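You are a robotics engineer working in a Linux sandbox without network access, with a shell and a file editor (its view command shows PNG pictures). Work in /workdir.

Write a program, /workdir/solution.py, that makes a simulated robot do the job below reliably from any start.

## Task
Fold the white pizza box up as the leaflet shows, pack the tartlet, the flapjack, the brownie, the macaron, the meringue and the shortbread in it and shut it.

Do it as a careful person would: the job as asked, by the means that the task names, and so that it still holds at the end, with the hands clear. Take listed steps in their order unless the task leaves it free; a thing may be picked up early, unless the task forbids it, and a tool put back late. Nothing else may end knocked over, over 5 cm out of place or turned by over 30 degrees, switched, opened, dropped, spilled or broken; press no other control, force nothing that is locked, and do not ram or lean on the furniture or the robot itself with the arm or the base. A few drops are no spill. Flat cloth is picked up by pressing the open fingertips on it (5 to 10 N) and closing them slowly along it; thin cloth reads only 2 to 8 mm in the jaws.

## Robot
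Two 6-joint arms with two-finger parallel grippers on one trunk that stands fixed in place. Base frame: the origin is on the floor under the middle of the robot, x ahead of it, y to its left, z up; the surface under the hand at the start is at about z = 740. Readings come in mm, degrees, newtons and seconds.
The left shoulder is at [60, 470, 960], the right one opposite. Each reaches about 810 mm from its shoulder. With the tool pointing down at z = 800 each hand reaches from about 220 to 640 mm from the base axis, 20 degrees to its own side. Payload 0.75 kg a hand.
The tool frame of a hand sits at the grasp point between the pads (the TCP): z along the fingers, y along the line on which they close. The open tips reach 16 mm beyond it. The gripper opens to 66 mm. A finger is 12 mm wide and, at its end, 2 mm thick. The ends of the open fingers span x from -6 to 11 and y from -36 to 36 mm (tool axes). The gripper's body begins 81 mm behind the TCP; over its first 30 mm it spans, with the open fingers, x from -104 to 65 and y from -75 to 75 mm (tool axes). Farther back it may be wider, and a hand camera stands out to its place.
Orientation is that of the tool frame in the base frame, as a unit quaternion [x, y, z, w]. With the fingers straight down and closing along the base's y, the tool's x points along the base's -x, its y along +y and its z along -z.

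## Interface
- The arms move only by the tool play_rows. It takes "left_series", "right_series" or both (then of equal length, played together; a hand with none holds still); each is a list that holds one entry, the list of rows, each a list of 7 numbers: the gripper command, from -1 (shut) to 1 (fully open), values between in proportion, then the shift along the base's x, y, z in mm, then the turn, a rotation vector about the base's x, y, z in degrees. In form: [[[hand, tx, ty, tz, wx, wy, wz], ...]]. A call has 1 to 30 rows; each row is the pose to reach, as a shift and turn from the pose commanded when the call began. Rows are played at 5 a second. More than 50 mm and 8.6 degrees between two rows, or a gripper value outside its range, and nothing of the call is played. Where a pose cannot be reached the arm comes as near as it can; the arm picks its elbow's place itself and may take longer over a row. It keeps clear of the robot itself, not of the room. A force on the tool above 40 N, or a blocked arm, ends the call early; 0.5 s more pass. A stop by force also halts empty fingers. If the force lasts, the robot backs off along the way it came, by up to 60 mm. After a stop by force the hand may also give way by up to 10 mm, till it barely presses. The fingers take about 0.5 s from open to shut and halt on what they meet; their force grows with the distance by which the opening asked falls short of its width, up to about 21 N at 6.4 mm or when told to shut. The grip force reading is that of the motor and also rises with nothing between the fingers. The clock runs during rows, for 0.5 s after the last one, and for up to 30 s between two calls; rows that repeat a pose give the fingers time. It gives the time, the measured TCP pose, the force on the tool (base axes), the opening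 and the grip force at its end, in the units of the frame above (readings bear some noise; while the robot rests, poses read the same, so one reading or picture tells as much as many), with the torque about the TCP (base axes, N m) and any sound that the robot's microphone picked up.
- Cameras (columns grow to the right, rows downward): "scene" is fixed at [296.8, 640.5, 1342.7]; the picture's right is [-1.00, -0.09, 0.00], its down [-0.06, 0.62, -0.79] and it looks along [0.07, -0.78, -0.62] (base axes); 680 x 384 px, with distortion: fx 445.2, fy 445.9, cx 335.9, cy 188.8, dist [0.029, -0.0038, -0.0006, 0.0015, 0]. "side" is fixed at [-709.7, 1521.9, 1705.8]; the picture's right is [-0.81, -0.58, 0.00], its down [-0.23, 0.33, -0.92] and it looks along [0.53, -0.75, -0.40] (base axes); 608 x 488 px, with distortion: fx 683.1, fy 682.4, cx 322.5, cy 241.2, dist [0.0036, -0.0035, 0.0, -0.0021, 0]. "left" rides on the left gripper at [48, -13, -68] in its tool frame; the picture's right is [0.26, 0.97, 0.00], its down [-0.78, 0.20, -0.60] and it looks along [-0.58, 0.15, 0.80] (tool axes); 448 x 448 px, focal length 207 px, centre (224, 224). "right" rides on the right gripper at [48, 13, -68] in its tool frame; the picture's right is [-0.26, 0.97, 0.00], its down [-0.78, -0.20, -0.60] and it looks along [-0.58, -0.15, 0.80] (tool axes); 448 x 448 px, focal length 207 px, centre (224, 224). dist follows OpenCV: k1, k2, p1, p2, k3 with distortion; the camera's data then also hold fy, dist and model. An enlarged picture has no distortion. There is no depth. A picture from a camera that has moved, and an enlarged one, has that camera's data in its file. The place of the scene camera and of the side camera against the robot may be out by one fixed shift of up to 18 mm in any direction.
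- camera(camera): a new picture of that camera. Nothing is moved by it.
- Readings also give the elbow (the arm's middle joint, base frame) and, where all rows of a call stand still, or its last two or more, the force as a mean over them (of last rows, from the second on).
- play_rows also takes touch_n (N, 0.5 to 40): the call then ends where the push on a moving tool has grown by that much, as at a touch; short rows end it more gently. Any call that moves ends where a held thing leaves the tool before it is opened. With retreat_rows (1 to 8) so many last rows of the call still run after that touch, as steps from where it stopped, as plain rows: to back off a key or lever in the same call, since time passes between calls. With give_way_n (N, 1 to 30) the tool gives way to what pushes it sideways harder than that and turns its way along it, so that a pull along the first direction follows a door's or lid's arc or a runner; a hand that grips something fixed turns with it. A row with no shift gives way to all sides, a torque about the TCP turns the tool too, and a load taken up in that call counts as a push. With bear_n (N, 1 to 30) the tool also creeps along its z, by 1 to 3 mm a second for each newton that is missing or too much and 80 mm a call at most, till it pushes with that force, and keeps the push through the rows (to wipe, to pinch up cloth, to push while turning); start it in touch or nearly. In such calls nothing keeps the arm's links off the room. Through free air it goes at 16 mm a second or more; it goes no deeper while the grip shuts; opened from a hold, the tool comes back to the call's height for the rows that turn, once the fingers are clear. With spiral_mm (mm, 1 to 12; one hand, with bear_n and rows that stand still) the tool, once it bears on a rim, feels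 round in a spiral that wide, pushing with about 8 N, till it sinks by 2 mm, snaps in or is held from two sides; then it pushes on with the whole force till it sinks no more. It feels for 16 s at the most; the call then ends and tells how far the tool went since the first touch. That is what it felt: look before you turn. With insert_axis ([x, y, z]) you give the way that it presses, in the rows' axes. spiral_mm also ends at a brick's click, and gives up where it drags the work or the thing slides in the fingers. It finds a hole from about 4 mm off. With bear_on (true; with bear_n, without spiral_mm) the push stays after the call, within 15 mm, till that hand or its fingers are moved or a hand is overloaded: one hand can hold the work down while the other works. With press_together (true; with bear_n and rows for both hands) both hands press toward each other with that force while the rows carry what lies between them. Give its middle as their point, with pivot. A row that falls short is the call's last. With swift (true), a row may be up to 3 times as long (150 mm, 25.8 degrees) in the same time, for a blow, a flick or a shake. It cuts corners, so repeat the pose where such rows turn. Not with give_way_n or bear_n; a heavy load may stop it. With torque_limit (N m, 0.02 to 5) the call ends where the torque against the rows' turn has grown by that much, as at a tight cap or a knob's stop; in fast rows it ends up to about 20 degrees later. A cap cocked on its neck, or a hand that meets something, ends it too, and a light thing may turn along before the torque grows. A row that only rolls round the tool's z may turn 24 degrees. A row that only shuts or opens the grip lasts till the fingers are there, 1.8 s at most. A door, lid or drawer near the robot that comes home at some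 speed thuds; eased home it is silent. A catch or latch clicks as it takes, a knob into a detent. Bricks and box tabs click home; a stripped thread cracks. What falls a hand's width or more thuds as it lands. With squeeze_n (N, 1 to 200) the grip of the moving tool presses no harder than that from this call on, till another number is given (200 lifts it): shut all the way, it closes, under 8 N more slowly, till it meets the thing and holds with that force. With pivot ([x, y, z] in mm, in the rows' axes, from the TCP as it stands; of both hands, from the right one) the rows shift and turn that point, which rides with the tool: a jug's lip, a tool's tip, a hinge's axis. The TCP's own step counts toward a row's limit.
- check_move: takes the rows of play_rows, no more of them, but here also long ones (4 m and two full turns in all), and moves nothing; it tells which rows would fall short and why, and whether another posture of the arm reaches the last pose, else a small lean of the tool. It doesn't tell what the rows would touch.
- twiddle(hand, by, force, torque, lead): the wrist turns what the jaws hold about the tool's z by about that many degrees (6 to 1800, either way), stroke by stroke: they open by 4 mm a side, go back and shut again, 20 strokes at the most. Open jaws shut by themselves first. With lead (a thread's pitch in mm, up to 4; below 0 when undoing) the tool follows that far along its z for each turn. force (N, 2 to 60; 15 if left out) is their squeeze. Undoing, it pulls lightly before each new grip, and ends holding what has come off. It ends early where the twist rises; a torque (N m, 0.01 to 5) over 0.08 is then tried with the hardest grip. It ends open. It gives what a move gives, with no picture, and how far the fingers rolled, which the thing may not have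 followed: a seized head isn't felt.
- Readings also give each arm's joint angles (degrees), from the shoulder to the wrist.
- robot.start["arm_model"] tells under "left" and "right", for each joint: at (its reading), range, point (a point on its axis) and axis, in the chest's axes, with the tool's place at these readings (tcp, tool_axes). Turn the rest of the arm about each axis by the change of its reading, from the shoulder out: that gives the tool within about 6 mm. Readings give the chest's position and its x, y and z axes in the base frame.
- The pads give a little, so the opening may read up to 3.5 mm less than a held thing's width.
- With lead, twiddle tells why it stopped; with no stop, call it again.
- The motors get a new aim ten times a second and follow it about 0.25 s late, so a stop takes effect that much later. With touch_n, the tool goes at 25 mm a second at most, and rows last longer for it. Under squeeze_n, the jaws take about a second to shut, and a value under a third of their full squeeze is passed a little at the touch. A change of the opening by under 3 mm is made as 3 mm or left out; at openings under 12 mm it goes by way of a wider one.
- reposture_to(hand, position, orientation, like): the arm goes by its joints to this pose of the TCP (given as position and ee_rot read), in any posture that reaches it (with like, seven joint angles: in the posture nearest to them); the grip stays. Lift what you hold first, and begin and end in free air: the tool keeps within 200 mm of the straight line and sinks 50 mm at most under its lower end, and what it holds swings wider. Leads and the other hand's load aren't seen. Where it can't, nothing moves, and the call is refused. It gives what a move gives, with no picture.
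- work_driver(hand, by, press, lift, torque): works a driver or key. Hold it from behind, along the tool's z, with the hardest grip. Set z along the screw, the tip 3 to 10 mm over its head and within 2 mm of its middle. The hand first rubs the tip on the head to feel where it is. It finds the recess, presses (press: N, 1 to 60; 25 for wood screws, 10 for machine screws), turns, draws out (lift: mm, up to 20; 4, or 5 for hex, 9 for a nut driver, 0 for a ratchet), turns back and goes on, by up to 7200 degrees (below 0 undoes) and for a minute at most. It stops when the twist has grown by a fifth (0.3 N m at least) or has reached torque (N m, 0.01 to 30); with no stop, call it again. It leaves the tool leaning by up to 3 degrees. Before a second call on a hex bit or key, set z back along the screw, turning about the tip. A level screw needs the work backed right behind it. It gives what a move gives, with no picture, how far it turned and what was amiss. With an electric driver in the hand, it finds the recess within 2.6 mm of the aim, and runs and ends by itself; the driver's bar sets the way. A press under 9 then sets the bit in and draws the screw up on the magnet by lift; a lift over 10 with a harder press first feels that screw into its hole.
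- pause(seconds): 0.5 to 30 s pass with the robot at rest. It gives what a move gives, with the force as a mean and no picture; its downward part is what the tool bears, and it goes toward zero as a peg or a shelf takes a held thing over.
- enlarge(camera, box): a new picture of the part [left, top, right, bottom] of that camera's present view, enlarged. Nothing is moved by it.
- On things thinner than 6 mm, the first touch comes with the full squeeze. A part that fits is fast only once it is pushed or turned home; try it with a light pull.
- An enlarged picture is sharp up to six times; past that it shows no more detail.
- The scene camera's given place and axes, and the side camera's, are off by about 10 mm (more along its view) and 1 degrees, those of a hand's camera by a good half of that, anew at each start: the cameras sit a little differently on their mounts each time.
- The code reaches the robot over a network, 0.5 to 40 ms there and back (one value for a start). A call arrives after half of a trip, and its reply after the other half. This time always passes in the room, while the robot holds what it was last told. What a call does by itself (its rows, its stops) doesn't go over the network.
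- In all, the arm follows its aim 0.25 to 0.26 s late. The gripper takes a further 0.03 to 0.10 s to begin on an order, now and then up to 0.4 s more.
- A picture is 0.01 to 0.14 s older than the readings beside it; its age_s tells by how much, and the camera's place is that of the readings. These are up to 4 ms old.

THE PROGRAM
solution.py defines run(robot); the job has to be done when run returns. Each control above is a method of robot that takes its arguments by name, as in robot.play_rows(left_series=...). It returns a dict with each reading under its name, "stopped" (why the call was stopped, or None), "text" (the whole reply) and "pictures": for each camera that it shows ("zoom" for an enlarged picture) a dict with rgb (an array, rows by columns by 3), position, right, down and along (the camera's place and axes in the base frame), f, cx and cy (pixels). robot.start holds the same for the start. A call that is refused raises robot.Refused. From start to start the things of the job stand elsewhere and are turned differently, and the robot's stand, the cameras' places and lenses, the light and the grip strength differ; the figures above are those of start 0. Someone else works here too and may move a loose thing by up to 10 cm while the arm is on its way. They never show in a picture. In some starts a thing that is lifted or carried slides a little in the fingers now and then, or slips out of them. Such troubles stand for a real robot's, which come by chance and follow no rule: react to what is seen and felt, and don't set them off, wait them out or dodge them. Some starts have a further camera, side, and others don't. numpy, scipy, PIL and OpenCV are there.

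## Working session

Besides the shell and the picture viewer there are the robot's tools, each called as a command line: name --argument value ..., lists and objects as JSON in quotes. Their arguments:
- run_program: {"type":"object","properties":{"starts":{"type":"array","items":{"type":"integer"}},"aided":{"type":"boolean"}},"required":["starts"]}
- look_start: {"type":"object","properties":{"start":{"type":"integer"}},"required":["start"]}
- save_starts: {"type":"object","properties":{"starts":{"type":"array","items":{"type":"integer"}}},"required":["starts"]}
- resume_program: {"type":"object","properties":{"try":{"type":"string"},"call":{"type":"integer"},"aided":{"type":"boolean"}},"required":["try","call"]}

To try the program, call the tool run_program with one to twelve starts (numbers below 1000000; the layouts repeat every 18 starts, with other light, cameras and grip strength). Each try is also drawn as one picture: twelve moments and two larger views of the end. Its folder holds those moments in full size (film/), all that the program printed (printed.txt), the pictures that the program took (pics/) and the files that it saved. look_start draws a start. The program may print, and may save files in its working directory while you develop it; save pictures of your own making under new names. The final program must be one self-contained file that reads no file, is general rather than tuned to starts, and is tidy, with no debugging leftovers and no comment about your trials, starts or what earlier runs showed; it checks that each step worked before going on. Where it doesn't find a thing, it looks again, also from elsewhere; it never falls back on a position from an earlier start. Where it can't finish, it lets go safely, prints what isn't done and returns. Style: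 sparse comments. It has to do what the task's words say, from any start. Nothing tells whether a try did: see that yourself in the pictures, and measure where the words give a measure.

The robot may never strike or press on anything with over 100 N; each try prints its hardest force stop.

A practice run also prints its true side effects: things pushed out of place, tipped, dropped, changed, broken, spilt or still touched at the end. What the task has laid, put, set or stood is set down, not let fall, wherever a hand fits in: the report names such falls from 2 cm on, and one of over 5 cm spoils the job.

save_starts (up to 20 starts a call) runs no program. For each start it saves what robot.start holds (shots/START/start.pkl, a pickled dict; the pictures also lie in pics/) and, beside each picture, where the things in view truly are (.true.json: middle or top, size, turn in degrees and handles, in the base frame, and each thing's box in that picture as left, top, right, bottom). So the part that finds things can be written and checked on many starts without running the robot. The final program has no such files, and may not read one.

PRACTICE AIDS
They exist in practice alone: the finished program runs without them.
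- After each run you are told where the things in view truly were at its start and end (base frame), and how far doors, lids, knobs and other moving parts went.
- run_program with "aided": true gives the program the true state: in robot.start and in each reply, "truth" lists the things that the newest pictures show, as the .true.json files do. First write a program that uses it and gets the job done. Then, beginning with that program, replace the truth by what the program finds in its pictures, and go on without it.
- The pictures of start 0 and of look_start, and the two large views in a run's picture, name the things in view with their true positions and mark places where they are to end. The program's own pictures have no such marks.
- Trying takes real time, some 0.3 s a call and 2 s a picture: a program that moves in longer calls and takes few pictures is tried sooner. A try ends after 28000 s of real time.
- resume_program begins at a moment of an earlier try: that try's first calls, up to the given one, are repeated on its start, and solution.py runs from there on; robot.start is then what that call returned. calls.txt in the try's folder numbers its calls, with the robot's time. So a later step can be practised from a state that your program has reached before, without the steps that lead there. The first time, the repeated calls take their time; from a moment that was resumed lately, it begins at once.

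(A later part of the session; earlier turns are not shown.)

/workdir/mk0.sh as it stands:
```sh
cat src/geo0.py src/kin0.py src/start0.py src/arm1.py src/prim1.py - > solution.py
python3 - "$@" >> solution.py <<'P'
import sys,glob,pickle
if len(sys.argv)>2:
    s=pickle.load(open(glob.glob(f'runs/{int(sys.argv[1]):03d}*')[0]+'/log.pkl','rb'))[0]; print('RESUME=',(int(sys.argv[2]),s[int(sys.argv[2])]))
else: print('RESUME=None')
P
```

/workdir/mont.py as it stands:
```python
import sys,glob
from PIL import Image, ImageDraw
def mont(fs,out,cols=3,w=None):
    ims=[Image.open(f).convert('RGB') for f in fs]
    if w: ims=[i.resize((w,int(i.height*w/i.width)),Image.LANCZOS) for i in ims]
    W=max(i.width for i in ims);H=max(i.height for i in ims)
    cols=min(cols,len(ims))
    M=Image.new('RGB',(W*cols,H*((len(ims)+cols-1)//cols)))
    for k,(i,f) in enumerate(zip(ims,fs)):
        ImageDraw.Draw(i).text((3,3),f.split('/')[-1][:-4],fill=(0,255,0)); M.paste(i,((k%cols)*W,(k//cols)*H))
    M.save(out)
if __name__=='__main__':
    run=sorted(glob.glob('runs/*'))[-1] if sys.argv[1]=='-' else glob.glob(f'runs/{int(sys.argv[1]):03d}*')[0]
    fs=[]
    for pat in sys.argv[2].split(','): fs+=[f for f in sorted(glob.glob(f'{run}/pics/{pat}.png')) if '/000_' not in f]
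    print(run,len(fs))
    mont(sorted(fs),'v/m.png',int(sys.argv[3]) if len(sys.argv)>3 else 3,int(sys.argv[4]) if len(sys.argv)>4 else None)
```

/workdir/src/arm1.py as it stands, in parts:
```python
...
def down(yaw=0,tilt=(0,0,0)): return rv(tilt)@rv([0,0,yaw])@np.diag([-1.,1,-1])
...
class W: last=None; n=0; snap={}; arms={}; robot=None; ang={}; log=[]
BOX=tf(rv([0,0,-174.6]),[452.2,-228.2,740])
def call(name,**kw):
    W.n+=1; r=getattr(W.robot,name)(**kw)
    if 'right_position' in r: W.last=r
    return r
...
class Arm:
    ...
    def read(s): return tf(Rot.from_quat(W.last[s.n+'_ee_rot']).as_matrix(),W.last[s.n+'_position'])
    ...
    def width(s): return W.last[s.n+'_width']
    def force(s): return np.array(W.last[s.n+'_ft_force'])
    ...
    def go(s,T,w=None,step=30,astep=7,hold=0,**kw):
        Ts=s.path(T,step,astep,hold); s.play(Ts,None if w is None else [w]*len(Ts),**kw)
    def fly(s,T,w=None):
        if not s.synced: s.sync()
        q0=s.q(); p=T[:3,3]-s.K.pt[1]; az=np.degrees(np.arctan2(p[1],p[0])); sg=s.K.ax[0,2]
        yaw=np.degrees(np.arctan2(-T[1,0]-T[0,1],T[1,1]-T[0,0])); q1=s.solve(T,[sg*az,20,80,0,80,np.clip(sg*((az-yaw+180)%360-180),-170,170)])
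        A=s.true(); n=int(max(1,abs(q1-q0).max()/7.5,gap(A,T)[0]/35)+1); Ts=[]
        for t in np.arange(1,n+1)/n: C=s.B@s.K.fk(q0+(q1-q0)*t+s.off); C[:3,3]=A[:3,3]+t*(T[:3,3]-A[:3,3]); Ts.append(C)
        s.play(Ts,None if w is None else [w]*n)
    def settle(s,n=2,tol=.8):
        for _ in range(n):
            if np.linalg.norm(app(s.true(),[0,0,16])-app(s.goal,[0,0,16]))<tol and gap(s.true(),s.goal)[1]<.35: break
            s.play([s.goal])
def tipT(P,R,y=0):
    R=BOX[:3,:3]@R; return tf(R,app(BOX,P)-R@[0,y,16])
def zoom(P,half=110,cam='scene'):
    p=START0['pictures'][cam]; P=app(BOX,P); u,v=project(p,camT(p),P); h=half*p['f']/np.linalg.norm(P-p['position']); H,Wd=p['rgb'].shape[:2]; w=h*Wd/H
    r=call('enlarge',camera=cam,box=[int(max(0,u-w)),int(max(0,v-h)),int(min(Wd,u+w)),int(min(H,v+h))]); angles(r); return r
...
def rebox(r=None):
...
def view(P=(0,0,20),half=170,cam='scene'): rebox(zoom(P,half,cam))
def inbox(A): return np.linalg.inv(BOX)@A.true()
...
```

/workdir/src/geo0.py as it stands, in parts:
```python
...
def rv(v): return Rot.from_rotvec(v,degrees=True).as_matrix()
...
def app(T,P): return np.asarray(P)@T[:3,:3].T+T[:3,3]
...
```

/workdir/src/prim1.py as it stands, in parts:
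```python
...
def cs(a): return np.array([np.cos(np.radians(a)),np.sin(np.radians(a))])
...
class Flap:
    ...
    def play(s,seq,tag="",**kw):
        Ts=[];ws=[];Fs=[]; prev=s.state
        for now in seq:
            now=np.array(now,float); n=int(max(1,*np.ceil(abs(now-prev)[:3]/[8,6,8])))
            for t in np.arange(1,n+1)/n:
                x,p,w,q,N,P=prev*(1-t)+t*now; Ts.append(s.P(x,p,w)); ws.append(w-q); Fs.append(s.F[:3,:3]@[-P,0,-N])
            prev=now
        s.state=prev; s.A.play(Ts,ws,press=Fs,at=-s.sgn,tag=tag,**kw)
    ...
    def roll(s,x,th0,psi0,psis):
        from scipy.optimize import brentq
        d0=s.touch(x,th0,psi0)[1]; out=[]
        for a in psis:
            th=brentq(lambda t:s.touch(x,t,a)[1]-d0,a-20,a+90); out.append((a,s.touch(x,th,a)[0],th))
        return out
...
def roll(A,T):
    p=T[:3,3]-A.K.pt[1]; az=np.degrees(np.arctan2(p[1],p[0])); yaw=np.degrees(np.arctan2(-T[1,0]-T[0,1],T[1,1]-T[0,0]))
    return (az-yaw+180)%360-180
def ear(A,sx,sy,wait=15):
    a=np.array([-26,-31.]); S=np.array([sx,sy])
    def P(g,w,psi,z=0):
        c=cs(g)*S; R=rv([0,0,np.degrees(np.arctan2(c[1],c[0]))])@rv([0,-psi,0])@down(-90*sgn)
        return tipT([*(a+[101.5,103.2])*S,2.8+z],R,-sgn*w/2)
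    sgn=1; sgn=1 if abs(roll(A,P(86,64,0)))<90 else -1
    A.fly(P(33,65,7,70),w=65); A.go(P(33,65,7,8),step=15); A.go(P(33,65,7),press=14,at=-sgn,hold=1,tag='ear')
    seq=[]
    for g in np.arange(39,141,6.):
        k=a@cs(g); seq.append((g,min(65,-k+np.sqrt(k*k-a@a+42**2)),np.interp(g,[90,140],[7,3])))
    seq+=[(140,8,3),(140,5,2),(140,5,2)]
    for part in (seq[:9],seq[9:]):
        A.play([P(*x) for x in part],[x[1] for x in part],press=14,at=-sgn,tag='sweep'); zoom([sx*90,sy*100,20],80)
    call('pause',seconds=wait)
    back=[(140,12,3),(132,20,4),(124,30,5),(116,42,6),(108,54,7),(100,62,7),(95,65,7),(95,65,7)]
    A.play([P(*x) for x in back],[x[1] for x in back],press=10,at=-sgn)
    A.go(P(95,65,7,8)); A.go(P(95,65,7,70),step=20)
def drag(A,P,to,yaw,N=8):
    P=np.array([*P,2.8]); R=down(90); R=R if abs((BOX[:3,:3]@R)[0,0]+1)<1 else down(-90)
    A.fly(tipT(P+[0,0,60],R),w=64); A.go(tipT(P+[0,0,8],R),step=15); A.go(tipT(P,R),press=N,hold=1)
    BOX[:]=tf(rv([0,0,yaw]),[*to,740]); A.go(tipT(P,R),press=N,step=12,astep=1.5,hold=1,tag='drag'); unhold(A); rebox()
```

View /workdir/v/m.png

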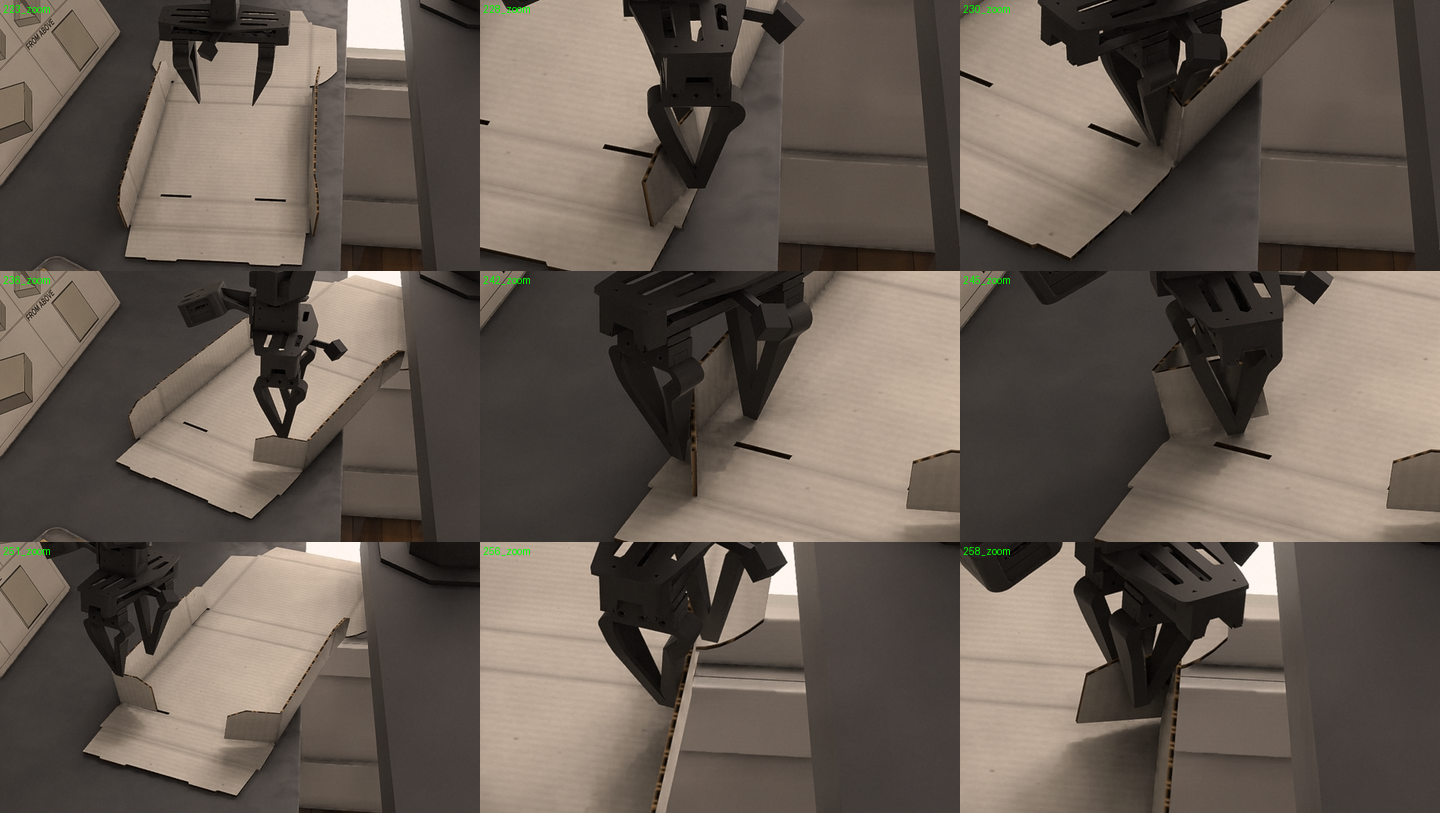

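```bash
cd /workdir; python3 - <<'E'
s=open('src/prim1.py').read()
a=s.index('def ear(');b=s.index('def drag(')
s=s[:a]+'''def ear(A,sx,sy,wait=15,N=20):
    S=np.array([sx,sy])
    def P(a,g,w,psi,z=0):
        c=cs(g)*S; R=rv([0,0,np.degrees(np.arctan2(c[1],c[0]))])@rv([0,-psi,0])@down(-90*sgn)
        return tipT([*(a+[101.5,103.2])*S,2.8+z],R,-sgn*w/2)
    def sweep(a,gs,N,tag=''):
        ws=[np.clip(-a@cs(g)+np.sqrt((a@cs(g))**2-a@a+41**2),9,65) for g in gs]
        A.play([P(a,g,w,np.interp(w,[9,30],[3,7])) for g,w in zip(gs,ws)],ws,press=N,at=-sgn,tag=tag); return gs[-1],ws[-1],7
    a=np.array([-39,5.]); b=np.array([-27,-30.])
    sgn=1; sgn=1 if abs(roll(A,P(a,80,64,0)))<90 else -1
    A.fly(P(a,25,65,7,70),w=65); A.go(P(a,25,65,7,8),step=15); A.go(P(a,25,65,7),press=N,at=-sgn,hold=1,tag='ear')
    sweep(a,[*np.linspace(29,84,12),84],N,'one'); zoom([sx*90,sy*100,20],80)
    e=sweep(a,[*np.linspace(78,42,7),42],N/2); A.go(P(a,*e,7),hold=1); rebox()
    A.go(P(b,76,65,7,7),w=65,step=10); A.go(P(b,76,65,7),press=N,at=-sgn,hold=1,tag='ear')
    sweep(b,[*np.linspace(81,139,12),139],N,'two'); zoom([sx*90,sy*100,20],80)
    call('pause',seconds=wait)
    e=sweep(b,[*np.linspace(133,90,8),90],N/2)
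    A.go(P(b,*e,8)); A.go(P(b,*e,70),step=20)
'''+s[b:]
open('src/prim1.py','w').write(s)
E
sh mk0.sh 42 189 <<'E'
def main(R,L):
    drag(R,(0,0),(430,-190),-178,14); view()
    for sx,sy in ((1,-1),(-1,-1),(1,1),(-1,1)):
        print('ear',sx,sy); ear(R,sx,sy); view()
E
python3 -c "
import pickle
s=pickle.load(open('runs/042_start0/log.pkl','rb'))[0]; print(sorted(s)[:12])"
```

```text
[183, 184, 185, 186, 187, 188, 189, 190, 191, 192, 193, 194]
```

resume_program --try "042_start0" --call 189 --aided true

```text
start 0: the program ran to its end; ended at 443 s after 76 calls; force stops 0; side effects: none; picture: runs/043_start0/film.png
truly, at the start (base frame, mm): white pizza box middle [452.0, -228.0, 741.0], turned -175.0 degrees; tartlet middle [434.0, 248.0, 753.0], turned -114.0 degrees; white pizza box inside top [452.0, -230.0, 743.0], turned -175.0 degrees; flapjack middle [395.0, 176.0, 753.0], turned -30.0 degrees; brownie middle [510.0, 208.0, 754.0], turned -123.0 degrees; macaron middle [471.0, 135.0, 754.0], turned -111.0 degrees; meringue middle [586.0, 167.0, 754.0], turned -25.0 degrees; shortbread middle [547.0, 95.0, 752.0], turned -32.0 degrees; white pizza box right front ear middle [315.0, -108.0, 741.0], turned to -0.0 degrees (shut 90.0, open 0.0); white pizza box right side middle [327.0, -240.0, 741.0], turned to 0.0 degrees (shut 90.0, open 0.0); white pizza box front wall middle [440.0, -98.0, 741.0], turned to -0.0 degrees (shut 90.0, open 0.0); small baking tray middle [490.0, 171.0, 744.0], turned -118.0 degrees; white pizza box wall top middle [437.0, -70.0, 741.0], turned to 0.0 degrees (shut 90.0, open 0.0); white pizza box inner wall middle [435.0, -44.0, 741.0], turned to 0.0 degrees (shut 90.0, open 0.0); white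 pizza box right back ear middle [339.0, -369.0, 741.0], turned to 0.0 degrees (shut 90.0, open 0.0); white pizza box left front ear middle [564.0, -84.0, 741.0], turned to -0.0 degrees (shut 90.0, open 0.0)
truly, at the end (base frame, mm): white pizza box middle [426.0, -188.0, 741.0], turned -179.0 degrees; tartlet middle [434.0, 248.0, 753.0], turned -114.0 degrees; white pizza box inside top [426.0, -189.0, 743.0], turned -179.0 degrees; flapjack middle [395.0, 176.0, 753.0], turned -30.0 degrees; brownie middle [510.0, 208.0, 754.0], turned -123.0 degrees; macaron middle [471.0, 135.0, 754.0], turned -111.0 degrees; meringue middle [586.0, 167.0, 754.0], turned -25.0 degrees; shortbread middle [547.0, 95.0, 752.0], turned -32.0 degrees; white pizza box left back ear middle [512.0, -297.0, 771.0], turned to 73.4 degrees (shut 90.0, open 0.0); white pizza box back wall middle [429.0, -318.0, 742.0], turned to 0.0 degrees (shut 90.0, open 0.0); white pizza box left side middle [534.0, -185.0, 765.0], turned to 74.6 degrees (shut 90.0, open 0.0); white pizza box right back ear middle [351.0, -299.0, 768.0], turned to 77.1 degrees (shut 90.0, open 0.0); white pizza box left lid wing middle [548.0, -444.0, 742.0], turned to 0.5 degrees (shut 90.0, open 0.0); white pizza box lid middle [432.0, -444.0, 742.0], turned to -0.0 degrees (shut 90.0, open 0.0); white pizza box right side middle [322.0, -190.0, 765.0], turned to 83.0 degrees (shut 90.0, open 0.0); white pizza box left front ear middle [505.0, -73.0, 772.0], turned to 71.8 degrees (shut 90.0, open 0.0)
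truly, parts that move: white pizza box right front ear turns from 90 (shut) to 0 (open) degrees: -0 at the start, -5.9 to 133.7 on the way, 76.7 at the end; white pizza box right side turns from 90 (shut) to 0 (open) degrees: 0 at the start, 0 to 90.9 on the way, 83 at the end; white pizza box front wall turns from 90 (shut) to 0 (open) degrees: -0 at the start, -0 to 0.1 on the way, 0 at the end; white pizza box wall top turns from 90 (shut) to 0 (open) degrees: 0 at the start, -0.1 to 0 on the way, 0 at the end; white pizza box inner wall turns from 90 (shut) to 0 (open) degrees: 0 at the start, 0 to 0 on the way, 0 at the end; white pizza box right back ear turns from 90 (shut) to 0 (open) degrees: 0 at the start, -6.4 to 130 on the way, 77.1 at the end; white pizza box left front ear turns from 90 (shut) to 0 (open) degrees: -0 at the start, -0.1 to 121.9 on the way, 71.8 at the end; white pizza box left side turns from 90 (shut) to 0 (open) degrees: 79.2 at the start, 74.2 to 84.8 on the way, 74.6 at the end
#193 r drag [ 9 -7  3] e [ 9.3 -6.6  0.6] 1.2 F [ 9  2 16] w 63.0 0.3 
    {}
    box [ 422.8 -183.2] -178.3 5
    {}
    box [ 422.8 -183.2] -178.3 5
ear 1 -1
#200 r ear [  94 -119    7] e [1.8 2.6 0.1] 0.6 F [ 2  3 23] w 63.7 0.0 
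#201 r one [  63 -111    4] e [-0.2  2.1  0.4] 0.3 F [-1  0 16] w 10.6 0.0 
    {'right front ear': 74.1, 'right side': 90.9}
    {'right front ear': 35.5, 'right side': 85.9}
    box [ 424.4 -186.4] -178.1 4
#207 r ear [  86 -103    7] e [ 3.3  1.6 -0.2] 0.5 F [ 3  0 21] w 64.3 0.0 
#208 r two [ 71 -77   3] e [-0.1 -1.2  0.2] 0.6 F [ 0  0 18] w 9.6 0.0 
    {'right front ear': 133.7, 'right side': 79.4}
    {'right front ear': 77.1, 'right side': 79.2}
    box [ 422.6 -188.9] -177.7 4
ear -1 -1
#217 r ear [ -90 -119    7] e [1.3 2.6 0.5] 0.6 F [ 7  6 20] w 65.9 1.7 
#218 r one [ -65 -117    4] e [-1.9 -3.7  0.4] 0.5 F [ 0 -2 15] w 9.9 0.1 
    {'left front ear': 72.3, 'left side': 84.8}
    {'left front ear': 34.6, 'left side': 78.8, 'right front ear': 76.9}
    box [ 423.4 -193.4] -178.1 4
#224 r ear [ -78 -103    7] e [4.8 1.8 0.1] 1.0 F [ 4  2 20] w 65.3 0.1 
#225 r two [-66 -80   4] e [ 4.9 -4.1  0.6] 0.8 F [ 5  2 20] w 9.0 1.3 
    {'left front ear': 121.8, 'left side': 77.7}
    {'left front ear': 72.2, 'left side': 75.5}
    box [ 427.7 -196.6] -179.1 4
ear 1 1
#234 r ear [ 95 124   7] e [3.  2.3 0.4] 0.4 F [ 2  1 24] w 63.4 0.1 
#235 r one [ 63 115   3] e [-0.1  1.8  0.2] 0.2 F [-1  1 17] w 10.6 0.1 
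    {'right back ear': 70.3, 'right side': 89.2}
    {'right back ear': 33.4, 'right side': 84.8}
    box [ 428.6 -195.6] -179.3 5
#241 r ear [ 82 104   7] e [-0.1 -0.   0.2] 0.4 F [ 1  2 20] w 64.3 0.2 
#242 r two [69 81  3] e [-1.9  5.1 -0.1] 0.4 F [-2  1 18] w 7.7 0.0 
    {'right back ear': 130.0, 'right side': 84.5}
    {'right back ear': 77.2, 'right side': 83.0}
    box [ 424.7 -192.8] -179.9 5
ear -1 1
#251 r ear [-89 125   7] e [2.5 2.9 0.6] 0.5 F [ 3  2 21] w 65.6 0.6 
#252 r one [-61 117   4] e [1.6 3.4 0.6] 0.7 F [ 6  3 20] w 10.6 0.1 
    {'left back ear': 70.6, 'left side': 82.4}
    {'left back ear': 33.6, 'left side': 76.5}
    box [ 424.3 -190.2] -179.4 5
#258 r ear [-82 105   8] e [0.7 0.7 0.8] 0.2 F [-1  0 19] w 64.3 0.1 
#259 r two [-67  82   4] e [4.4 5.9 0.6] 1.4 F [ 6  4 23] w 12.8 0.1 
    {'left back ear': 119.3, 'left side': 76.2, 'left front ear': 71.8}
    {'left back ear': 73.4, 'left side': 74.6}
    box [ 426.3 -187.6] -178.6 5
```

```bash
cd /workdir; sed -i 's/b=np.array(\[-27,-30.\])/b=np.array([-33,-27.])/; s/np.linspace(81,139,12),139/np.linspace(77,130,12),130/; s/P(b,76,65/P(b,72,65/g; s/np.linspace(133,90,8),90/np.linspace(124,84,8),84/' src/prim1.py
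cat >> src/prim1.py <<'E'
def pin(A,P,lean=20,F=24,yaw=90):
    R=rv([-lean,0,0])@down(yaw); P=np.array([*P,2.8+5*cs(lean)[1]])
    print('roll',roll(A,tipT(P,R)))
    A.fly(tipT(P+[0,0,80],R),w=60); A.go(tipT(P+[0,0,8],R),step=15); A.go(tipT(P,R),press=F,hold=1,tag='pin')
class Front:
    def __init__(s,A,x=0):
        s.A=A; s.x=x; s.sgn=1; s.F=np.zeros(3)
        if abs(roll(A,s.P(0,50,0,0)))>90: s.sgn=-1
    def P(s,y,z,tau,w):
        return tipT([s.x,y-106.6,z],rv([0,0,-90])@rv([0,tau,0])@down(-90*s.sgn),-s.sgn*w/2)
    def tip(s): return app(inbox(s.A),[0,-s.sgn*s.A.width()/2,16])+[0,106.6,0]
    def track(s,seq,gain=.7,lim=27,tag='',**kw):
        Ts=[];ws=[]
        for now in seq:
            now=np.array(now,float); n=int(max(1,*np.ceil(abs(now-s.state)/[7,7,5,10])))
            for t in np.arange(1,n+1)/n: x=s.state*(1-t)+t*now; Ts.append(s.P(*x)); ws.append(x[3])
            s.state=now
        s.A.play(Ts,ws,press=s.F+1e-6,at=-s.sgn,**kw); t=s.tip(); e=np.array([s.x,*now[:2]])-t
        print('  ',tag,now,'tip',t,'ff',s.F,'F',BOX[:3,:3].T@s.A.force(),'w',s.A.width())
        s.F[1:]+=gain*e[1:]; s.F*=min(1,lim/(np.linalg.norm(s.F)+1e-9))
        if W.last['stopped']: raise Stopped
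    def look(s): zoom([0,-110,40],110)
E
sh mk0.sh 43 265 <<'E'
def main(R,L):
    drag(R,(0,0),(385,-160),-180,14); view()
    pin(R,(0,15))
    f=Front(L); print(f.sgn)
    L.fly(f.P(-112,70,30,0),w=0); L.go(f.P(-112,8,30,0),step=15); L.settle(); f.state=np.array([-112,8,30,0.])
    f.F[:]=0,0,-4; f.track([(-112,1,30,0)]*2,0); f.F[:]=0,4,-3; f.track([(-101,1,30,0)]*2,0); f.F[:]=0,10,-1; f.track([(-101,1,30,0)]*2,0); f.look()
    f.F[:]=0,10,3; f.track([(-101,5,30,0),(-100.5,10,30,0),(-100,15,30,0),(-99,20,30,0)],0); f.look()
    f.F[:]=0,6,3; f.track([(-94,32,30,0),(-86,42,30,0)],0); f.look()
    f.track([(-70,52,30,0),(-45,64,30,0),(-20,74,30,0)]); f.look()
    f.track([(-5,82,30,0)]); f.look()
E
python3 -c "
import pickle
s=pickle.load(open('runs/043_start0/log.pkl','rb'))[0]; print(sorted(s)[-3:])"
```

```text
[263, 264, 265]
```

resume_program --try "043_start0" --call 265 --aided true

```text
start 0: the program ran to its end; ended at 473 s after 27 calls; force stops 0; side effects: tb box is still touched; picture: runs/044_start0/film.png
truly, at the start (base frame, mm): white pizza box middle [452.0, -228.0, 741.0], turned -175.0 degrees; tartlet middle [434.0, 248.0, 753.0], turned -114.0 degrees; white pizza box inside top [452.0, -230.0, 743.0], turned -175.0 degrees; flapjack middle [395.0, 176.0, 753.0], turned -30.0 degrees; brownie middle [510.0, 208.0, 754.0], turned -123.0 degrees; macaron middle [471.0, 135.0, 754.0], turned -111.0 degrees; meringue middle [586.0, 167.0, 754.0], turned -25.0 degrees; shortbread middle [547.0, 95.0, 752.0], turned -32.0 degrees; white pizza box right front ear middle [315.0, -108.0, 741.0], turned to -0.0 degrees (shut 90.0, open 0.0); white pizza box right side middle [327.0, -240.0, 741.0], turned to 0.0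 degrees (shut 90.0, open 0.0); white pizza box front wall middle [440.0, -98.0, 741.0], turned to -0.0 degrees (shut 90.0, open 0.0); small baking tray middle [490.0, 171.0, 744.0], turned -118.0 degrees; white pizza box wall top middle [437.0, -70.0, 741.0], turned to 0.0 degrees (shut 90.0, open 0.0); white pizza box inner wall middle [435.0, -44.0, 741.0], turned to 0.0 degrees (shut 90.0, open 0.0); white pizza box right back ear middle [339.0, -369.0, 741.0], turned to 0.0 degrees (shut 90.0, open 0.0); white pizza box left front ear middle [564.0, -84.0, 741.0], turned to -0.0 degrees (shut 90.0, open 0.0)
truly, at the end (base frame, mm): white pizza box middle [401.0, -166.0, 741.0], turned -178.0 degrees; tartlet middle [434.0, 248.0, 753.0], turned -114.0 degrees; white pizza box inside top [401.0, -168.0, 743.0], turned -178.0 degrees; flapjack middle [395.0, 176.0, 753.0], turned -30.0 degrees; brownie middle [510.0, 208.0, 754.0], turned -123.0 degrees; macaron middle [471.0, 135.0, 754.0], turned -111.0 degrees; meringue middle [586.0, 167.0, 754.0], turned -25.0 degrees; shortbread middle [547.0, 95.0, 752.0], turned -32.0 degrees; white pizza box front wall middle [397.0, -36.0, 742.0], turned to 0.0 degrees (shut 90.0, open 0.0); white pizza box wall top middle [396.0, -8.0, 742.0], turned to -0.0 degrees (shut 90.0, open 0.0); white pizza box left front ear middle [478.0, -51.0, 772.0], turned to 71.8 degrees (shut 90.0, open 0.0); white pizza box right front ear middle [321.0, -59.0, 769.0], turned to 76.6 degrees (shut 90.0, open 0.0); white pizza box right side middle [296.0, -170.0, 765.0], turned to 83.0 degrees (shut 90.0, open 0.0); white pizza box inner wall middle [395.0, 19.0, 742.0], turned to -0.0 degrees (shut 90.0, open 0.0); white pizza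 box back wall middle [405.0, -297.0, 741.0], turned to 0.1 degrees (shut 90.0, open 0.0); white pizza box left side middle [509.0, -163.0, 765.0], turned to 74.6 degrees (shut 90.0, open 0.0)
truly, parts that move: white pizza box right front ear turns from 90 (shut) to 0 (open) degrees: -0 at the start, -5.9 to 133.7 on the way, 76.6 at the end; white pizza box right side turns from 90 (shut) to 0 (open) degrees: 0 at the start, 0 to 90.9 on the way, 83 at the end; white pizza box front wall turns from 90 (shut) to 0 (open) degrees: -0 at the start, -0 to 0.2 on the way, 0 at the end; white pizza box wall top turns from 90 (shut) to 0 (open) degrees: 0 at the start, -0.1 to 0 on the way, -0 at the end; white pizza box inner wall turns from 90 (shut) to 0 (open) degrees: 0 at the start, 0 to 0 on the way, -0 at the end; white pizza box right back ear turns from 90 (shut) to 0 (open) degrees: 0 at the start, -6.4 to 130 on the way, 77 at the end; white pizza box left front ear turns from 90 (shut) to 0 (open) degrees: -0 at the start, -0.1 to 121.9 on the way, 71.8 at the end; white pizza box left side turns from 90 (shut) to 0 (open) degrees: 79.2 at the start, 74.2 to 84.8 on the way, 74.6 at the end
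#269 r drag [-12   9   4] e [-12.    8.8   1. ] 1.2 F [-5  4 12] w 62.7 0.3 
    {}
    box [ 400.6 -166.4] -178.1 5
    {}
    box [ 400.6 -166.4] -178.1 5
roll 127.74925559907234
#276 r pin [ 2 17  3] e [ 2.1  1.9 -1. ] 0.5 F [ 3  5 29] w 59.2 0.0 
1
    [-112.    1.   30.    0.] tip [   2.  -114.    -1.5] ff [ 0.  0. -4.] F [-0.2 -0.2  2.9] w 0.0
    [-101.    1.   30.    0.] tip [  3.4 -98.7   0.6] ff [ 0.  4. -3.] F [ 3.2 -4.6  2.3] w 0.0
    [-101.    1.   30.    0.] tip [ 12.2 -83.8   5.8] ff [ 0. 10. -1.] F [ 1.7 -2.6  1.7] w 0.0
    {}
    [-99.  20.  30.   0.] tip [  8.4 -79.9  33.4] ff [ 0. 10.  3.] F [-1.2  0.  -2.5] w 0.0
    {}
    [-86.  42.  30.   0.] tip [  3.8 -73.9  52.9] ff [0. 6. 3.] F [ 0.3 -1.9 -2. ] w 0.0
    {}
    [-20.  74.  30.   0.] tip [ 6.9 -8.3 83.5] ff [0. 6. 3.] F [ 2.8 -2.9  1. ] w 0.0
    {}
    [-5. 82. 30.  0.] tip [ -3.8 -13.3  73. ] ff [ 0.  -2.2 -3.6] F [ 2.9 -4.3  1.5] w 0.0
    {}
```

```bash
cd /workdir; python3 - <<'E'
s=open('src/prim1.py').read()
s=s.replace("s.A=A; s.x=x; s.sgn=1; s.F=np.zeros(3)","s.A=A; s.x=x; s.sgn=1; s.F=np.zeros(3); s.side=1; s.dz=0")
s=s.replace("return tipT([s.x,y-106.6,z],rv([0,0,-90])@rv([0,tau,0])@down(-90*s.sgn),-s.sgn*w/2)","return tipT([s.x,y-106.6,z+s.dz],rv([0,0,-90])@rv([0,tau,0])@down(-90*s.sgn),-s.side*s.sgn*w/2)")
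s=s.replace("return app(inbox(s.A),[0,-s.sgn*s.A.width()/2,16])+[0,106.6,0]","return app(inbox(s.A),[0,-s.side*s.sgn*s.A.width()/2,16])+[0,106.6,-s.dz]")
s=s.replace("press=s.F+1e-6,at=-s.sgn,**kw)","press=s.F+1e-6,at=-s.side*s.sgn,**kw)")
s+='''    def at(s,*x): s.state=np.array(x,float); s.F[:]=0; s.A.go(s.P(*x),w=x[3],step=15)
    def lift(s):
        A=s.A; s.side=-1; A.fly(s.P(-110,70,18,60),w=60); s.at(-110,8,18,60); A.settle()
        s.F[:]=0,0,-7; s.track([(-110,.7,18,60)]*2,0); s.dz+=s.tip()[2]-.7
        s.F[:]=0,4,-7; s.track([(-105,.7,18,60),(-99,.7,18,60),(-99,.7,18,60)],0)
        s.F[:]=0,9,-5; s.track([(-99,.7,18,60)]*2,0); r=-s.tip()[1]
        arc=lambda a,d=0:(-(r-d)*cs(a)[0],.7+(r-d)*cs(a)[1],18,60)
        s.F[:]=0,9,1; s.track([arc(a) for a in range(2,21,2)],0); s.look()
        s.F[:]=0,5,2; s.track([arc(a,(a-20)*.4) for a in range(24,65,4)],0); s.look()
        s.F[:]=0; s.track([(-70,60,18,60),(-110,40,18,60)],0); s.side=1; s.look()
'''
open('src/prim1.py','w').write(s)
E
sh mk0.sh 44 276 <<'E'
def main(R,L):
    f=Front(L); f.lift()
    L.go(f.P(-112,20,30,0),w=0); f.at(-105,18,30,0)
    f.F[:]=0,3,2; f.track([(-85,30,30,0),(-70,46,30,0),(-45,64,30,0),(-20,74,30,0)]); f.look()
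    f.track([(-5,82,30,0)]); f.look()
E
```

```text
(no output)
```

resume_program --try "044_start0" --call 276 --aided true

```text
start 0: the program ran to its end; ended at 481 s after 19 calls; force stops 0; side effects: tb box is still touched; picture: runs/045_start0/film.png
truly, at the start (base frame, mm): white pizza box middle [452.0, -228.0, 741.0], turned -175.0 degrees; tartlet middle [434.0, 248.0, 753.0], turned -114.0 degrees; white pizza box inside top [452.0, -230.0, 743.0], turned -175.0 degrees; flapjack middle [395.0, 176.0, 753.0], turned -30.0 degrees; brownie middle [510.0, 208.0, 754.0], turned -123.0 degrees; macaron middle [471.0, 135.0, 754.0], turned -111.0 degrees; meringue middle [586.0, 167.0, 754.0], turned -25.0 degrees; shortbread middle [547.0, 95.0, 752.0], turned -32.0 degrees; white pizza box right front ear middle [315.0, -108.0, 741.0], turned to -0.0 degrees (shut 90.0, open 0.0); white pizza box right side middle [327.0, -240.0, 741.0], turned to 0.0 degrees (shut 90.0, open 0.0); white pizza box front wall middle [440.0, -98.0, 741.0], turned to -0.0 degrees (shut 90.0, open 0.0); small baking tray middle [490.0, 171.0, 744.0], turned -118.0 degrees; white pizza box wall top middle [437.0, -70.0, 741.0], turned to 0.0 degrees (shut 90.0, open 0.0); white pizza box inner wall middle [435.0, -44.0, 741.0], turned to 0.0 degrees (shut 90.0, open 0.0); white pizza box right back ear middle [339.0, -369.0, 741.0], turned to 0.0 degrees (shut 90.0, open 0.0); white pizza box left front ear middle [564.0, -84.0, 741.0], turned to -0.0 degrees (shut 90.0, open 0.0)
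truly, at the end (base frame, mm): white pizza box middle [401.0, -166.0, 741.0], turned -178.0 degrees; tartlet middle [434.0, 248.0, 753.0], turned -114.0 degrees; white pizza box inside top [401.0, -168.0, 743.0], turned -178.0 degrees; flapjack middle [395.0, 176.0, 753.0], turned -30.0 degrees; brownie middle [510.0, 208.0, 754.0], turned -123.0 degrees; macaron middle [471.0, 135.0, 754.0], turned -111.0 degrees; meringue middle [586.0, 167.0, 754.0], turned -25.0 degrees; shortbread middle [547.0, 95.0, 752.0], turned -32.0 degrees; white pizza box front wall middle [397.0, -36.0, 742.0], turned to 0.6 degrees (shut 90.0, open 0.0); white pizza box wall top middle [396.0, -8.0, 742.0], turned to -0.6 degrees (shut 90.0, open 0.0); white pizza box right front ear middle [321.0, -59.0, 769.0], turned to 76.6 degrees (shut 90.0, open 0.0); white pizza box left front ear middle [478.0, -51.0, 772.0], turned to 71.8 degrees (shut 90.0, open 0.0); white pizza box right side middle [296.0, -170.0, 765.0], turned to 83.0 degrees (shut 90.0, open 0.0); white pizza box inner wall middle [395.0, 19.0, 742.0], turned to -0.7 degrees (shut 90.0, open 0.0); white pizza box back wall middle [405.0, -297.0, 741.0], turned to 0.1 degrees (shut 90.0, open 0.0); white pizza box left side middle [509.0, -163.0, 765.0], turned to 74.6 degrees (shut 90.0, open 0.0)
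truly, parts that move: white pizza box right front ear turns from 90 (shut) to 0 (open) degrees: -0 at the start, -0 to 76.7 on the way, 76.6 at the end; white pizza box right side turns from 90 (shut) to 0 (open) degrees: 0 at the start, 0 to 83 on the way, 83 at the end; white pizza box front wall turns from 90 (shut) to 0 (open) degrees: -0 at the start, -0 to 11.8 on the way, 0.6 at the end; white pizza box wall top turns from 90 (shut) to 0 (open) degrees: 0 at the start, -0.6 to 12.1 on the way, -0.6 at the end; white pizza box inner wall turns from 90 (shut) to 0 (open) degrees: 0 at the start, -0.7 to 11.1 on the way, -0.7 at the end; white pizza box right back ear turns from 90 (shut) to 0 (open) degrees: 0 at the start, 0 to 77.1 on the way, 77 at the end; white pizza box left front ear turns from 90 (shut) to 0 (open) degrees: -0 at the start, -0 to 71.8 on the way, 71.8 at the end; white pizza box left back ear turns from 90 (shut) to 0 (open) degrees: 73.4 at the start, 73.3 to 73.4 on the way, 73.3 at the end
    [-110.     0.7   18.    60. ] tip [   1.7 -113.4   -1.9] ff [ 0.  0. -7.] F [ 0.9 -0.7  5.2] w 60.2
    [-99.    0.7  18.   60. ] tip [  -1.2 -101.2    0.8] ff [ 0.  4. -7.] F [ 3.3 -7.9  6.9] w 60.5
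    [-99.    0.7  18.   60. ] tip [ -1.1 -99.3   0.7] ff [ 0.  9. -5.] F [  1.2 -11.1   4.9] w 61.4
    [-93.3  34.7  18.   60. ] tip [ -1.3 -90.   39.2] ff [0. 9. 1.] F [ 0.7 -8.7  0. ] w 61.8
    {'inner wall': 11.1, 'wall top': 12.1, 'front wall': 11.8}
    [-35.8  74.2  18.   60. ] tip [  7.2 -24.6  81.4] ff [0. 5. 2.] F [ 2.6 -5.1 -0.4] w 60.2
    {'front wall': 0.6, 'wall top': -0.6}
    [-110.   40.   18.   60.] tip [  -1.4 -111.2   37.7] ff [0. 0. 0.] F [-3.4  3.1 -1.4] w 60.2
    {'inner wall': -0.7}
    [-20.  74.  30.   0.] tip [  3.6 -14.   79.5] ff [0. 3. 2.] F [ 2.6 -3.6 -0.1] w 0.0
    {}
    [-5. 82. 30.  0.] tip [ -1.7 -11.5  77.5] ff [ 0.  -1.2 -1.9] F [ 2.4 -2.9  1.3] w 0.0
    {}
```

```bash
cd /workdir; python3 - <<'E'
import glob
from mont import mont
fs=sorted(glob.glob('runs/045_start0/pics/*zoom.png'))[-5:]
mont(fs[:4],'v/m.png',2,680)
E
```

```text
(no output)
```

View /workdir/v/m.png

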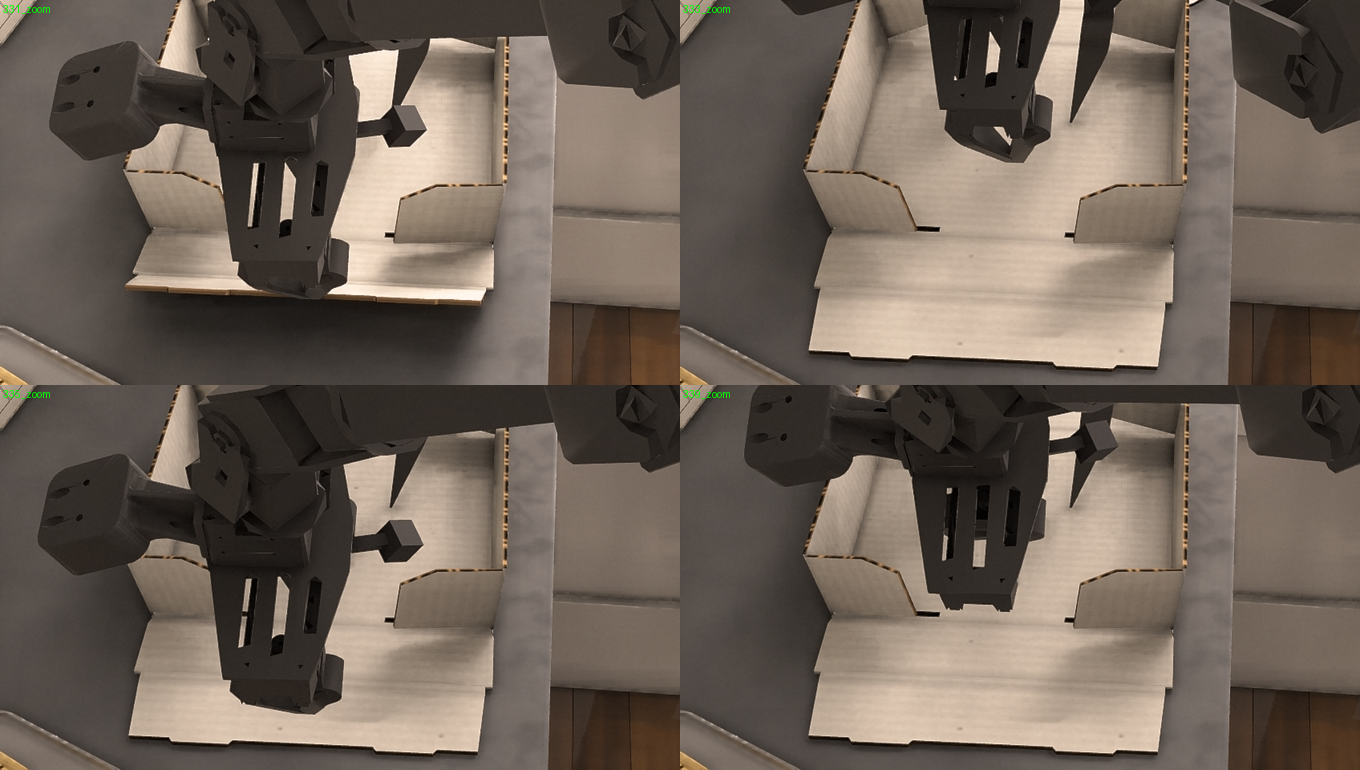

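```bash
cd /workdir; python3 - <<'E'
s=open('src/prim1.py').read()
s=s[:s.index('    def lift(s):')]
s+='''    def lift(s):
        A=s.A; A.fly(s.P(-110,70,14,0),w=0); s.at(-110,8,14,0); A.settle()
        s.F[:]=0,0,-7; s.track([(-110,.6,14,0)]*2,0); s.dz+=s.tip()[2]-.6
        s.F[:]=0,4,-8; s.track([(-105,.6,14,0),(-101,.6,14,0),(-101,.6,14,0)],0)
        s.F[:]=0,9,-6; s.track([(-101,.6,14,0)]*2,0)
        s.F[:]=0,9,0; s.track([(-101,3,14,0),(-101,6,15,0),(-100.5,10,16,0),(-100,14,18,0),(-99,18,20,0),(-97,22,22,0),(-94,26,24,0),(-90,29,26,0)],0); s.look()
        s.F[:]=0,7,0; s.track([(-75,38,30,0),(-55,50,30,0)],0); s.look()
        s.F[:]=0,7,0; s.track([(-35,62,30,0),(-15,74,30,0)]); s.look()
'''
open('src/prim1.py','w').write(s)
E
sh mk0.sh 44 276 <<'E'
def main(R,L):
    f=Front(L); f.lift()
    for p in [(0,80,30,0),(12,80,30,14),(24,74,30,30),(34,63,30,42),(38,50,30,48),(38,50,30,48)]:
        f.track([p]); f.look()
E
```

```text
(no output)
```

resume_program --try "044_start0" --call 276 --aided true

```text
start 0: the program ran to its end; ended at 479 s after 25 calls; force stops 0; side effects: tb box is still touched; picture: runs/046_start0/film.png
truly, at the start (base frame, mm): white pizza box middle [452.0, -228.0, 741.0], turned -175.0 degrees; tartlet middle [434.0, 248.0, 753.0], turned -114.0 degrees; white pizza box inside top [452.0, -230.0, 743.0], turned -175.0 degrees; flapjack middle [395.0, 176.0, 753.0], turned -30.0 degrees; brownie middle [510.0, 208.0, 754.0], turned -123.0 degrees; macaron middle [471.0, 135.0, 754.0], turned -111.0 degrees; meringue middle [586.0, 167.0, 754.0], turned -25.0 degrees; shortbread middle [547.0, 95.0, 752.0], turned -32.0 degrees; white pizza box right front ear middle [315.0, -108.0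, 741.0], turned to -0.0 degrees (shut 90.0, open 0.0); white pizza box right side middle [327.0, -240.0, 741.0], turned to 0.0 degrees (shut 90.0, open 0.0); white pizza box front wall middle [440.0, -98.0, 741.0], turned to -0.0 degrees (shut 90.0, open 0.0); small baking tray middle [490.0, 171.0, 744.0], turned -118.0 degrees; white pizza box wall top middle [437.0, -70.0, 741.0], turned to 0.0 degrees (shut 90.0, open 0.0); white pizza box inner wall middle [435.0, -44.0, 741.0], turned to 0.0 degrees (shut 90.0, open 0.0); white pizza box right back ear middle [339.0, -369.0, 741.0], turned to 0.0 degrees (shut 90.0, open 0.0); white pizza box left front ear middle [564.0, -84.0, 741.0], turned to -0.0 degrees (shut 90.0, open 0.0)
truly, at the end (base frame, mm): white pizza box middle [401.0, -166.0, 741.0], turned -178.0 degrees; tartlet middle [434.0, 248.0, 753.0], turned -114.0 degrees; white pizza box inside top [401.0, -168.0, 743.0], turned -178.0 degrees; flapjack middle [395.0, 176.0, 753.0], turned -30.0 degrees; brownie middle [510.0, 208.0, 754.0], turned -123.0 degrees; macaron middle [471.0, 135.0, 754.0], turned -111.0 degrees; meringue middle [586.0, 167.0, 754.0], turned -25.0 degrees; shortbread middle [547.0, 95.0, 752.0], turned -32.0 degrees; white pizza box front wall middle [397.0, -36.0, 742.0], turned to 0.3 degrees (shut 90.0, open 0.0); white pizza box wall top middle [396.0, -8.0, 742.0], turned to -0.3 degrees (shut 90.0, open 0.0); white pizza box right front ear middle [321.0, -59.0, 769.0], turned to 76.6 degrees (shut 90.0, open 0.0); white pizza box left front ear middle [478.0, -51.0, 772.0], turned to 71.8 degrees (shut 90.0, open 0.0); white pizza box inner wall middle [395.0, 19.0, 742.0], turned to -0.1 degrees (shut 90.0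, open 0.0); white pizza box right side middle [296.0, -170.0, 765.0], turned to 83.0 degrees (shut 90.0, open 0.0); white pizza box back wall middle [405.0, -297.0, 741.0], turned to 0.1 degrees (shut 90.0, open 0.0); white pizza box left side middle [509.0, -163.0, 765.0], turned to 74.6 degrees (shut 90.0, open 0.0)
truly, parts that move: white pizza box right front ear turns from 90 (shut) to 0 (open) degrees: -0 at the start, -0 to 76.6 on the way, 76.6 at the end; white pizza box right side turns from 90 (shut) to 0 (open) degrees: 0 at the start, 0 to 83 on the way, 83 at the end; white pizza box front wall turns from 90 (shut) to 0 (open) degrees: -0 at the start, -0 to 0.3 on the way, 0.3 at the end; white pizza box wall top turns from 90 (shut) to 0 (open) degrees: 0 at the start, -0.3 to 0 on the way, -0.3 at the end; white pizza box inner wall turns from 90 (shut) to 0 (open) degrees: 0 at the start, -0.1 to 0 on the way, -0.1 at the end; white pizza box right back ear turns from 90 (shut) to 0 (open) degrees: 0 at the start, 0 to 77.1 on the way, 77 at the end; white pizza box left front ear turns from 90 (shut) to 0 (open) degrees: -0 at the start, -0 to 71.8 on the way, 71.8 at the end; white pizza box back wall turns from 90 (shut) to 0 (open) degrees: 0.1 at the start, 0.1 to 0.1 on the way, 0.1 at the end
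    [-110.     0.6   14.     0. ] tip [   1.1 -111.4   -2.3] ff [ 0.  0. -7.] F [ 1.1 -1.4  6.3] w 0.0
    [-101.     0.6   14.     0. ] tip [  -1.  -105.7    0.5] ff [ 0.  4. -8.] F [ 4.2 -9.8 10.2] w 0.0
    [-101.     0.6   14.     0. ] tip [  -0.4 -100.9    0.6] ff [ 0.  9. -6.] F [  1.3 -10.8   5.6] w 0.0
    [-90.  29.  26.   0.] tip [ 10.9 -75.5  34.9] ff [0. 9. 0.] F [-2.8  4.2 -1.4] w 0.0
    {}
    [-55.  50.  30.   0.] tip [ 10.9 -42.9  55.2] ff [0. 7. 0.] F [ 2.3 -3.4  1.9] w 0.0
    {}
    [-15.  74.  30.   0.] tip [11.5 -3.5 78.2] ff [0. 7. 0.] F [ 1.7 -3.8  1.1] w 0.0
    {}
    [ 0. 80. 30.  0.] tip [-0.7 -5.5 72.1] ff [ 0.  -1.1 -3. ] F [ 2.3 -3.9  0.8] w 0.0
    {}
    [12. 80. 30. 14.] tip [ 4.6 20.1 85.7] ff [0.  2.8 2.6] F [ 1.8 -3.5  0.6] w 14.1
    {}
    [24. 74. 30. 30.] tip [-2.1 19.7 68.8] ff [ 0.  -2.9 -1.4] F [ 3.6 -2.9  0.7] w 30.1
    {}
    [34. 63. 30. 42.] tip [-2.4 37.4 67.9] ff [0.  0.1 2.2] F [ 2.9 -4.3  0.7] w 42.2
    {}
    [38. 50. 30. 48.] tip [-2.5 38.5 49.5] ff [ 0.  -2.3 -1.2] F [ 0.8 -0.5  0.7] w 48.0
    {}
    [38. 50. 30. 48.] tip [-2.3 38.2 48.9] ff [ 0.  -2.6 -0.9] F [ 2.2 -2.1  0.7] w 48.0
    {}
```

```bash
cd /workdir; python3 - <<'E'
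s=open('src/prim1.py').read()
s=s[:s.index('    def lift(s):')]
s+='''    def lift(s):
        A=s.A; s.side=-1; t=(20,60); A.fly(s.P(-110,70,*t),w=60); s.at(-110,8,*t); A.settle()
        s.F[:]=0,0,-7; s.track([(-110,.7,*t)]*2,0); s.dz+=s.tip()[2]-.7
        s.F[:]=0,4,-7; s.track([(-105,.7,*t),(-99,.7,*t),(-99,.7,*t)],0)
        s.F[:]=0,9,-5; s.track([(-99,.7,*t)]*2,0)
        s.F[:]=0,9,0; s.track([(y,z,*t) for y,z in ((-99,3),(-99,6),(-98.5,10),(-98,14),(-97,18),(-95,22),(-92,26),(-88,28),(-80,30))],0); s.look()
        s.F[:]=0,8,0; s.track([(-55,36,*t),(-25,40,*t)],0); s.look()
        s.F[:]=0; s.track([(-70,45,*t),(-100,50,*t)],0); s.at(-125,80,*t); s.side=1; s.look()
'''
open('src/prim1.py','w').write(s)
E
sh mk0.sh 44 276 <<'E'
def main(R,L):
    f=Front(L); f.lift()
    f.at(-115,70,30,0); f.at(-108,20,30,0)
    f.F[:]=0,4,0; f.track([(-75,35,30,0),(-55,52,30,0)],0); f.look()
    f.track([(-35,64,30,0),(-15,76,30,0)]); f.look()
    for p in [(0,80,30,0),(12,80,30,14),(24,74,30,30),(34,63,30,42),(38,50,30,48),(38,50,30,48)]:
        f.track([p],.4); f.look()
E
```

```text
(no output)
```

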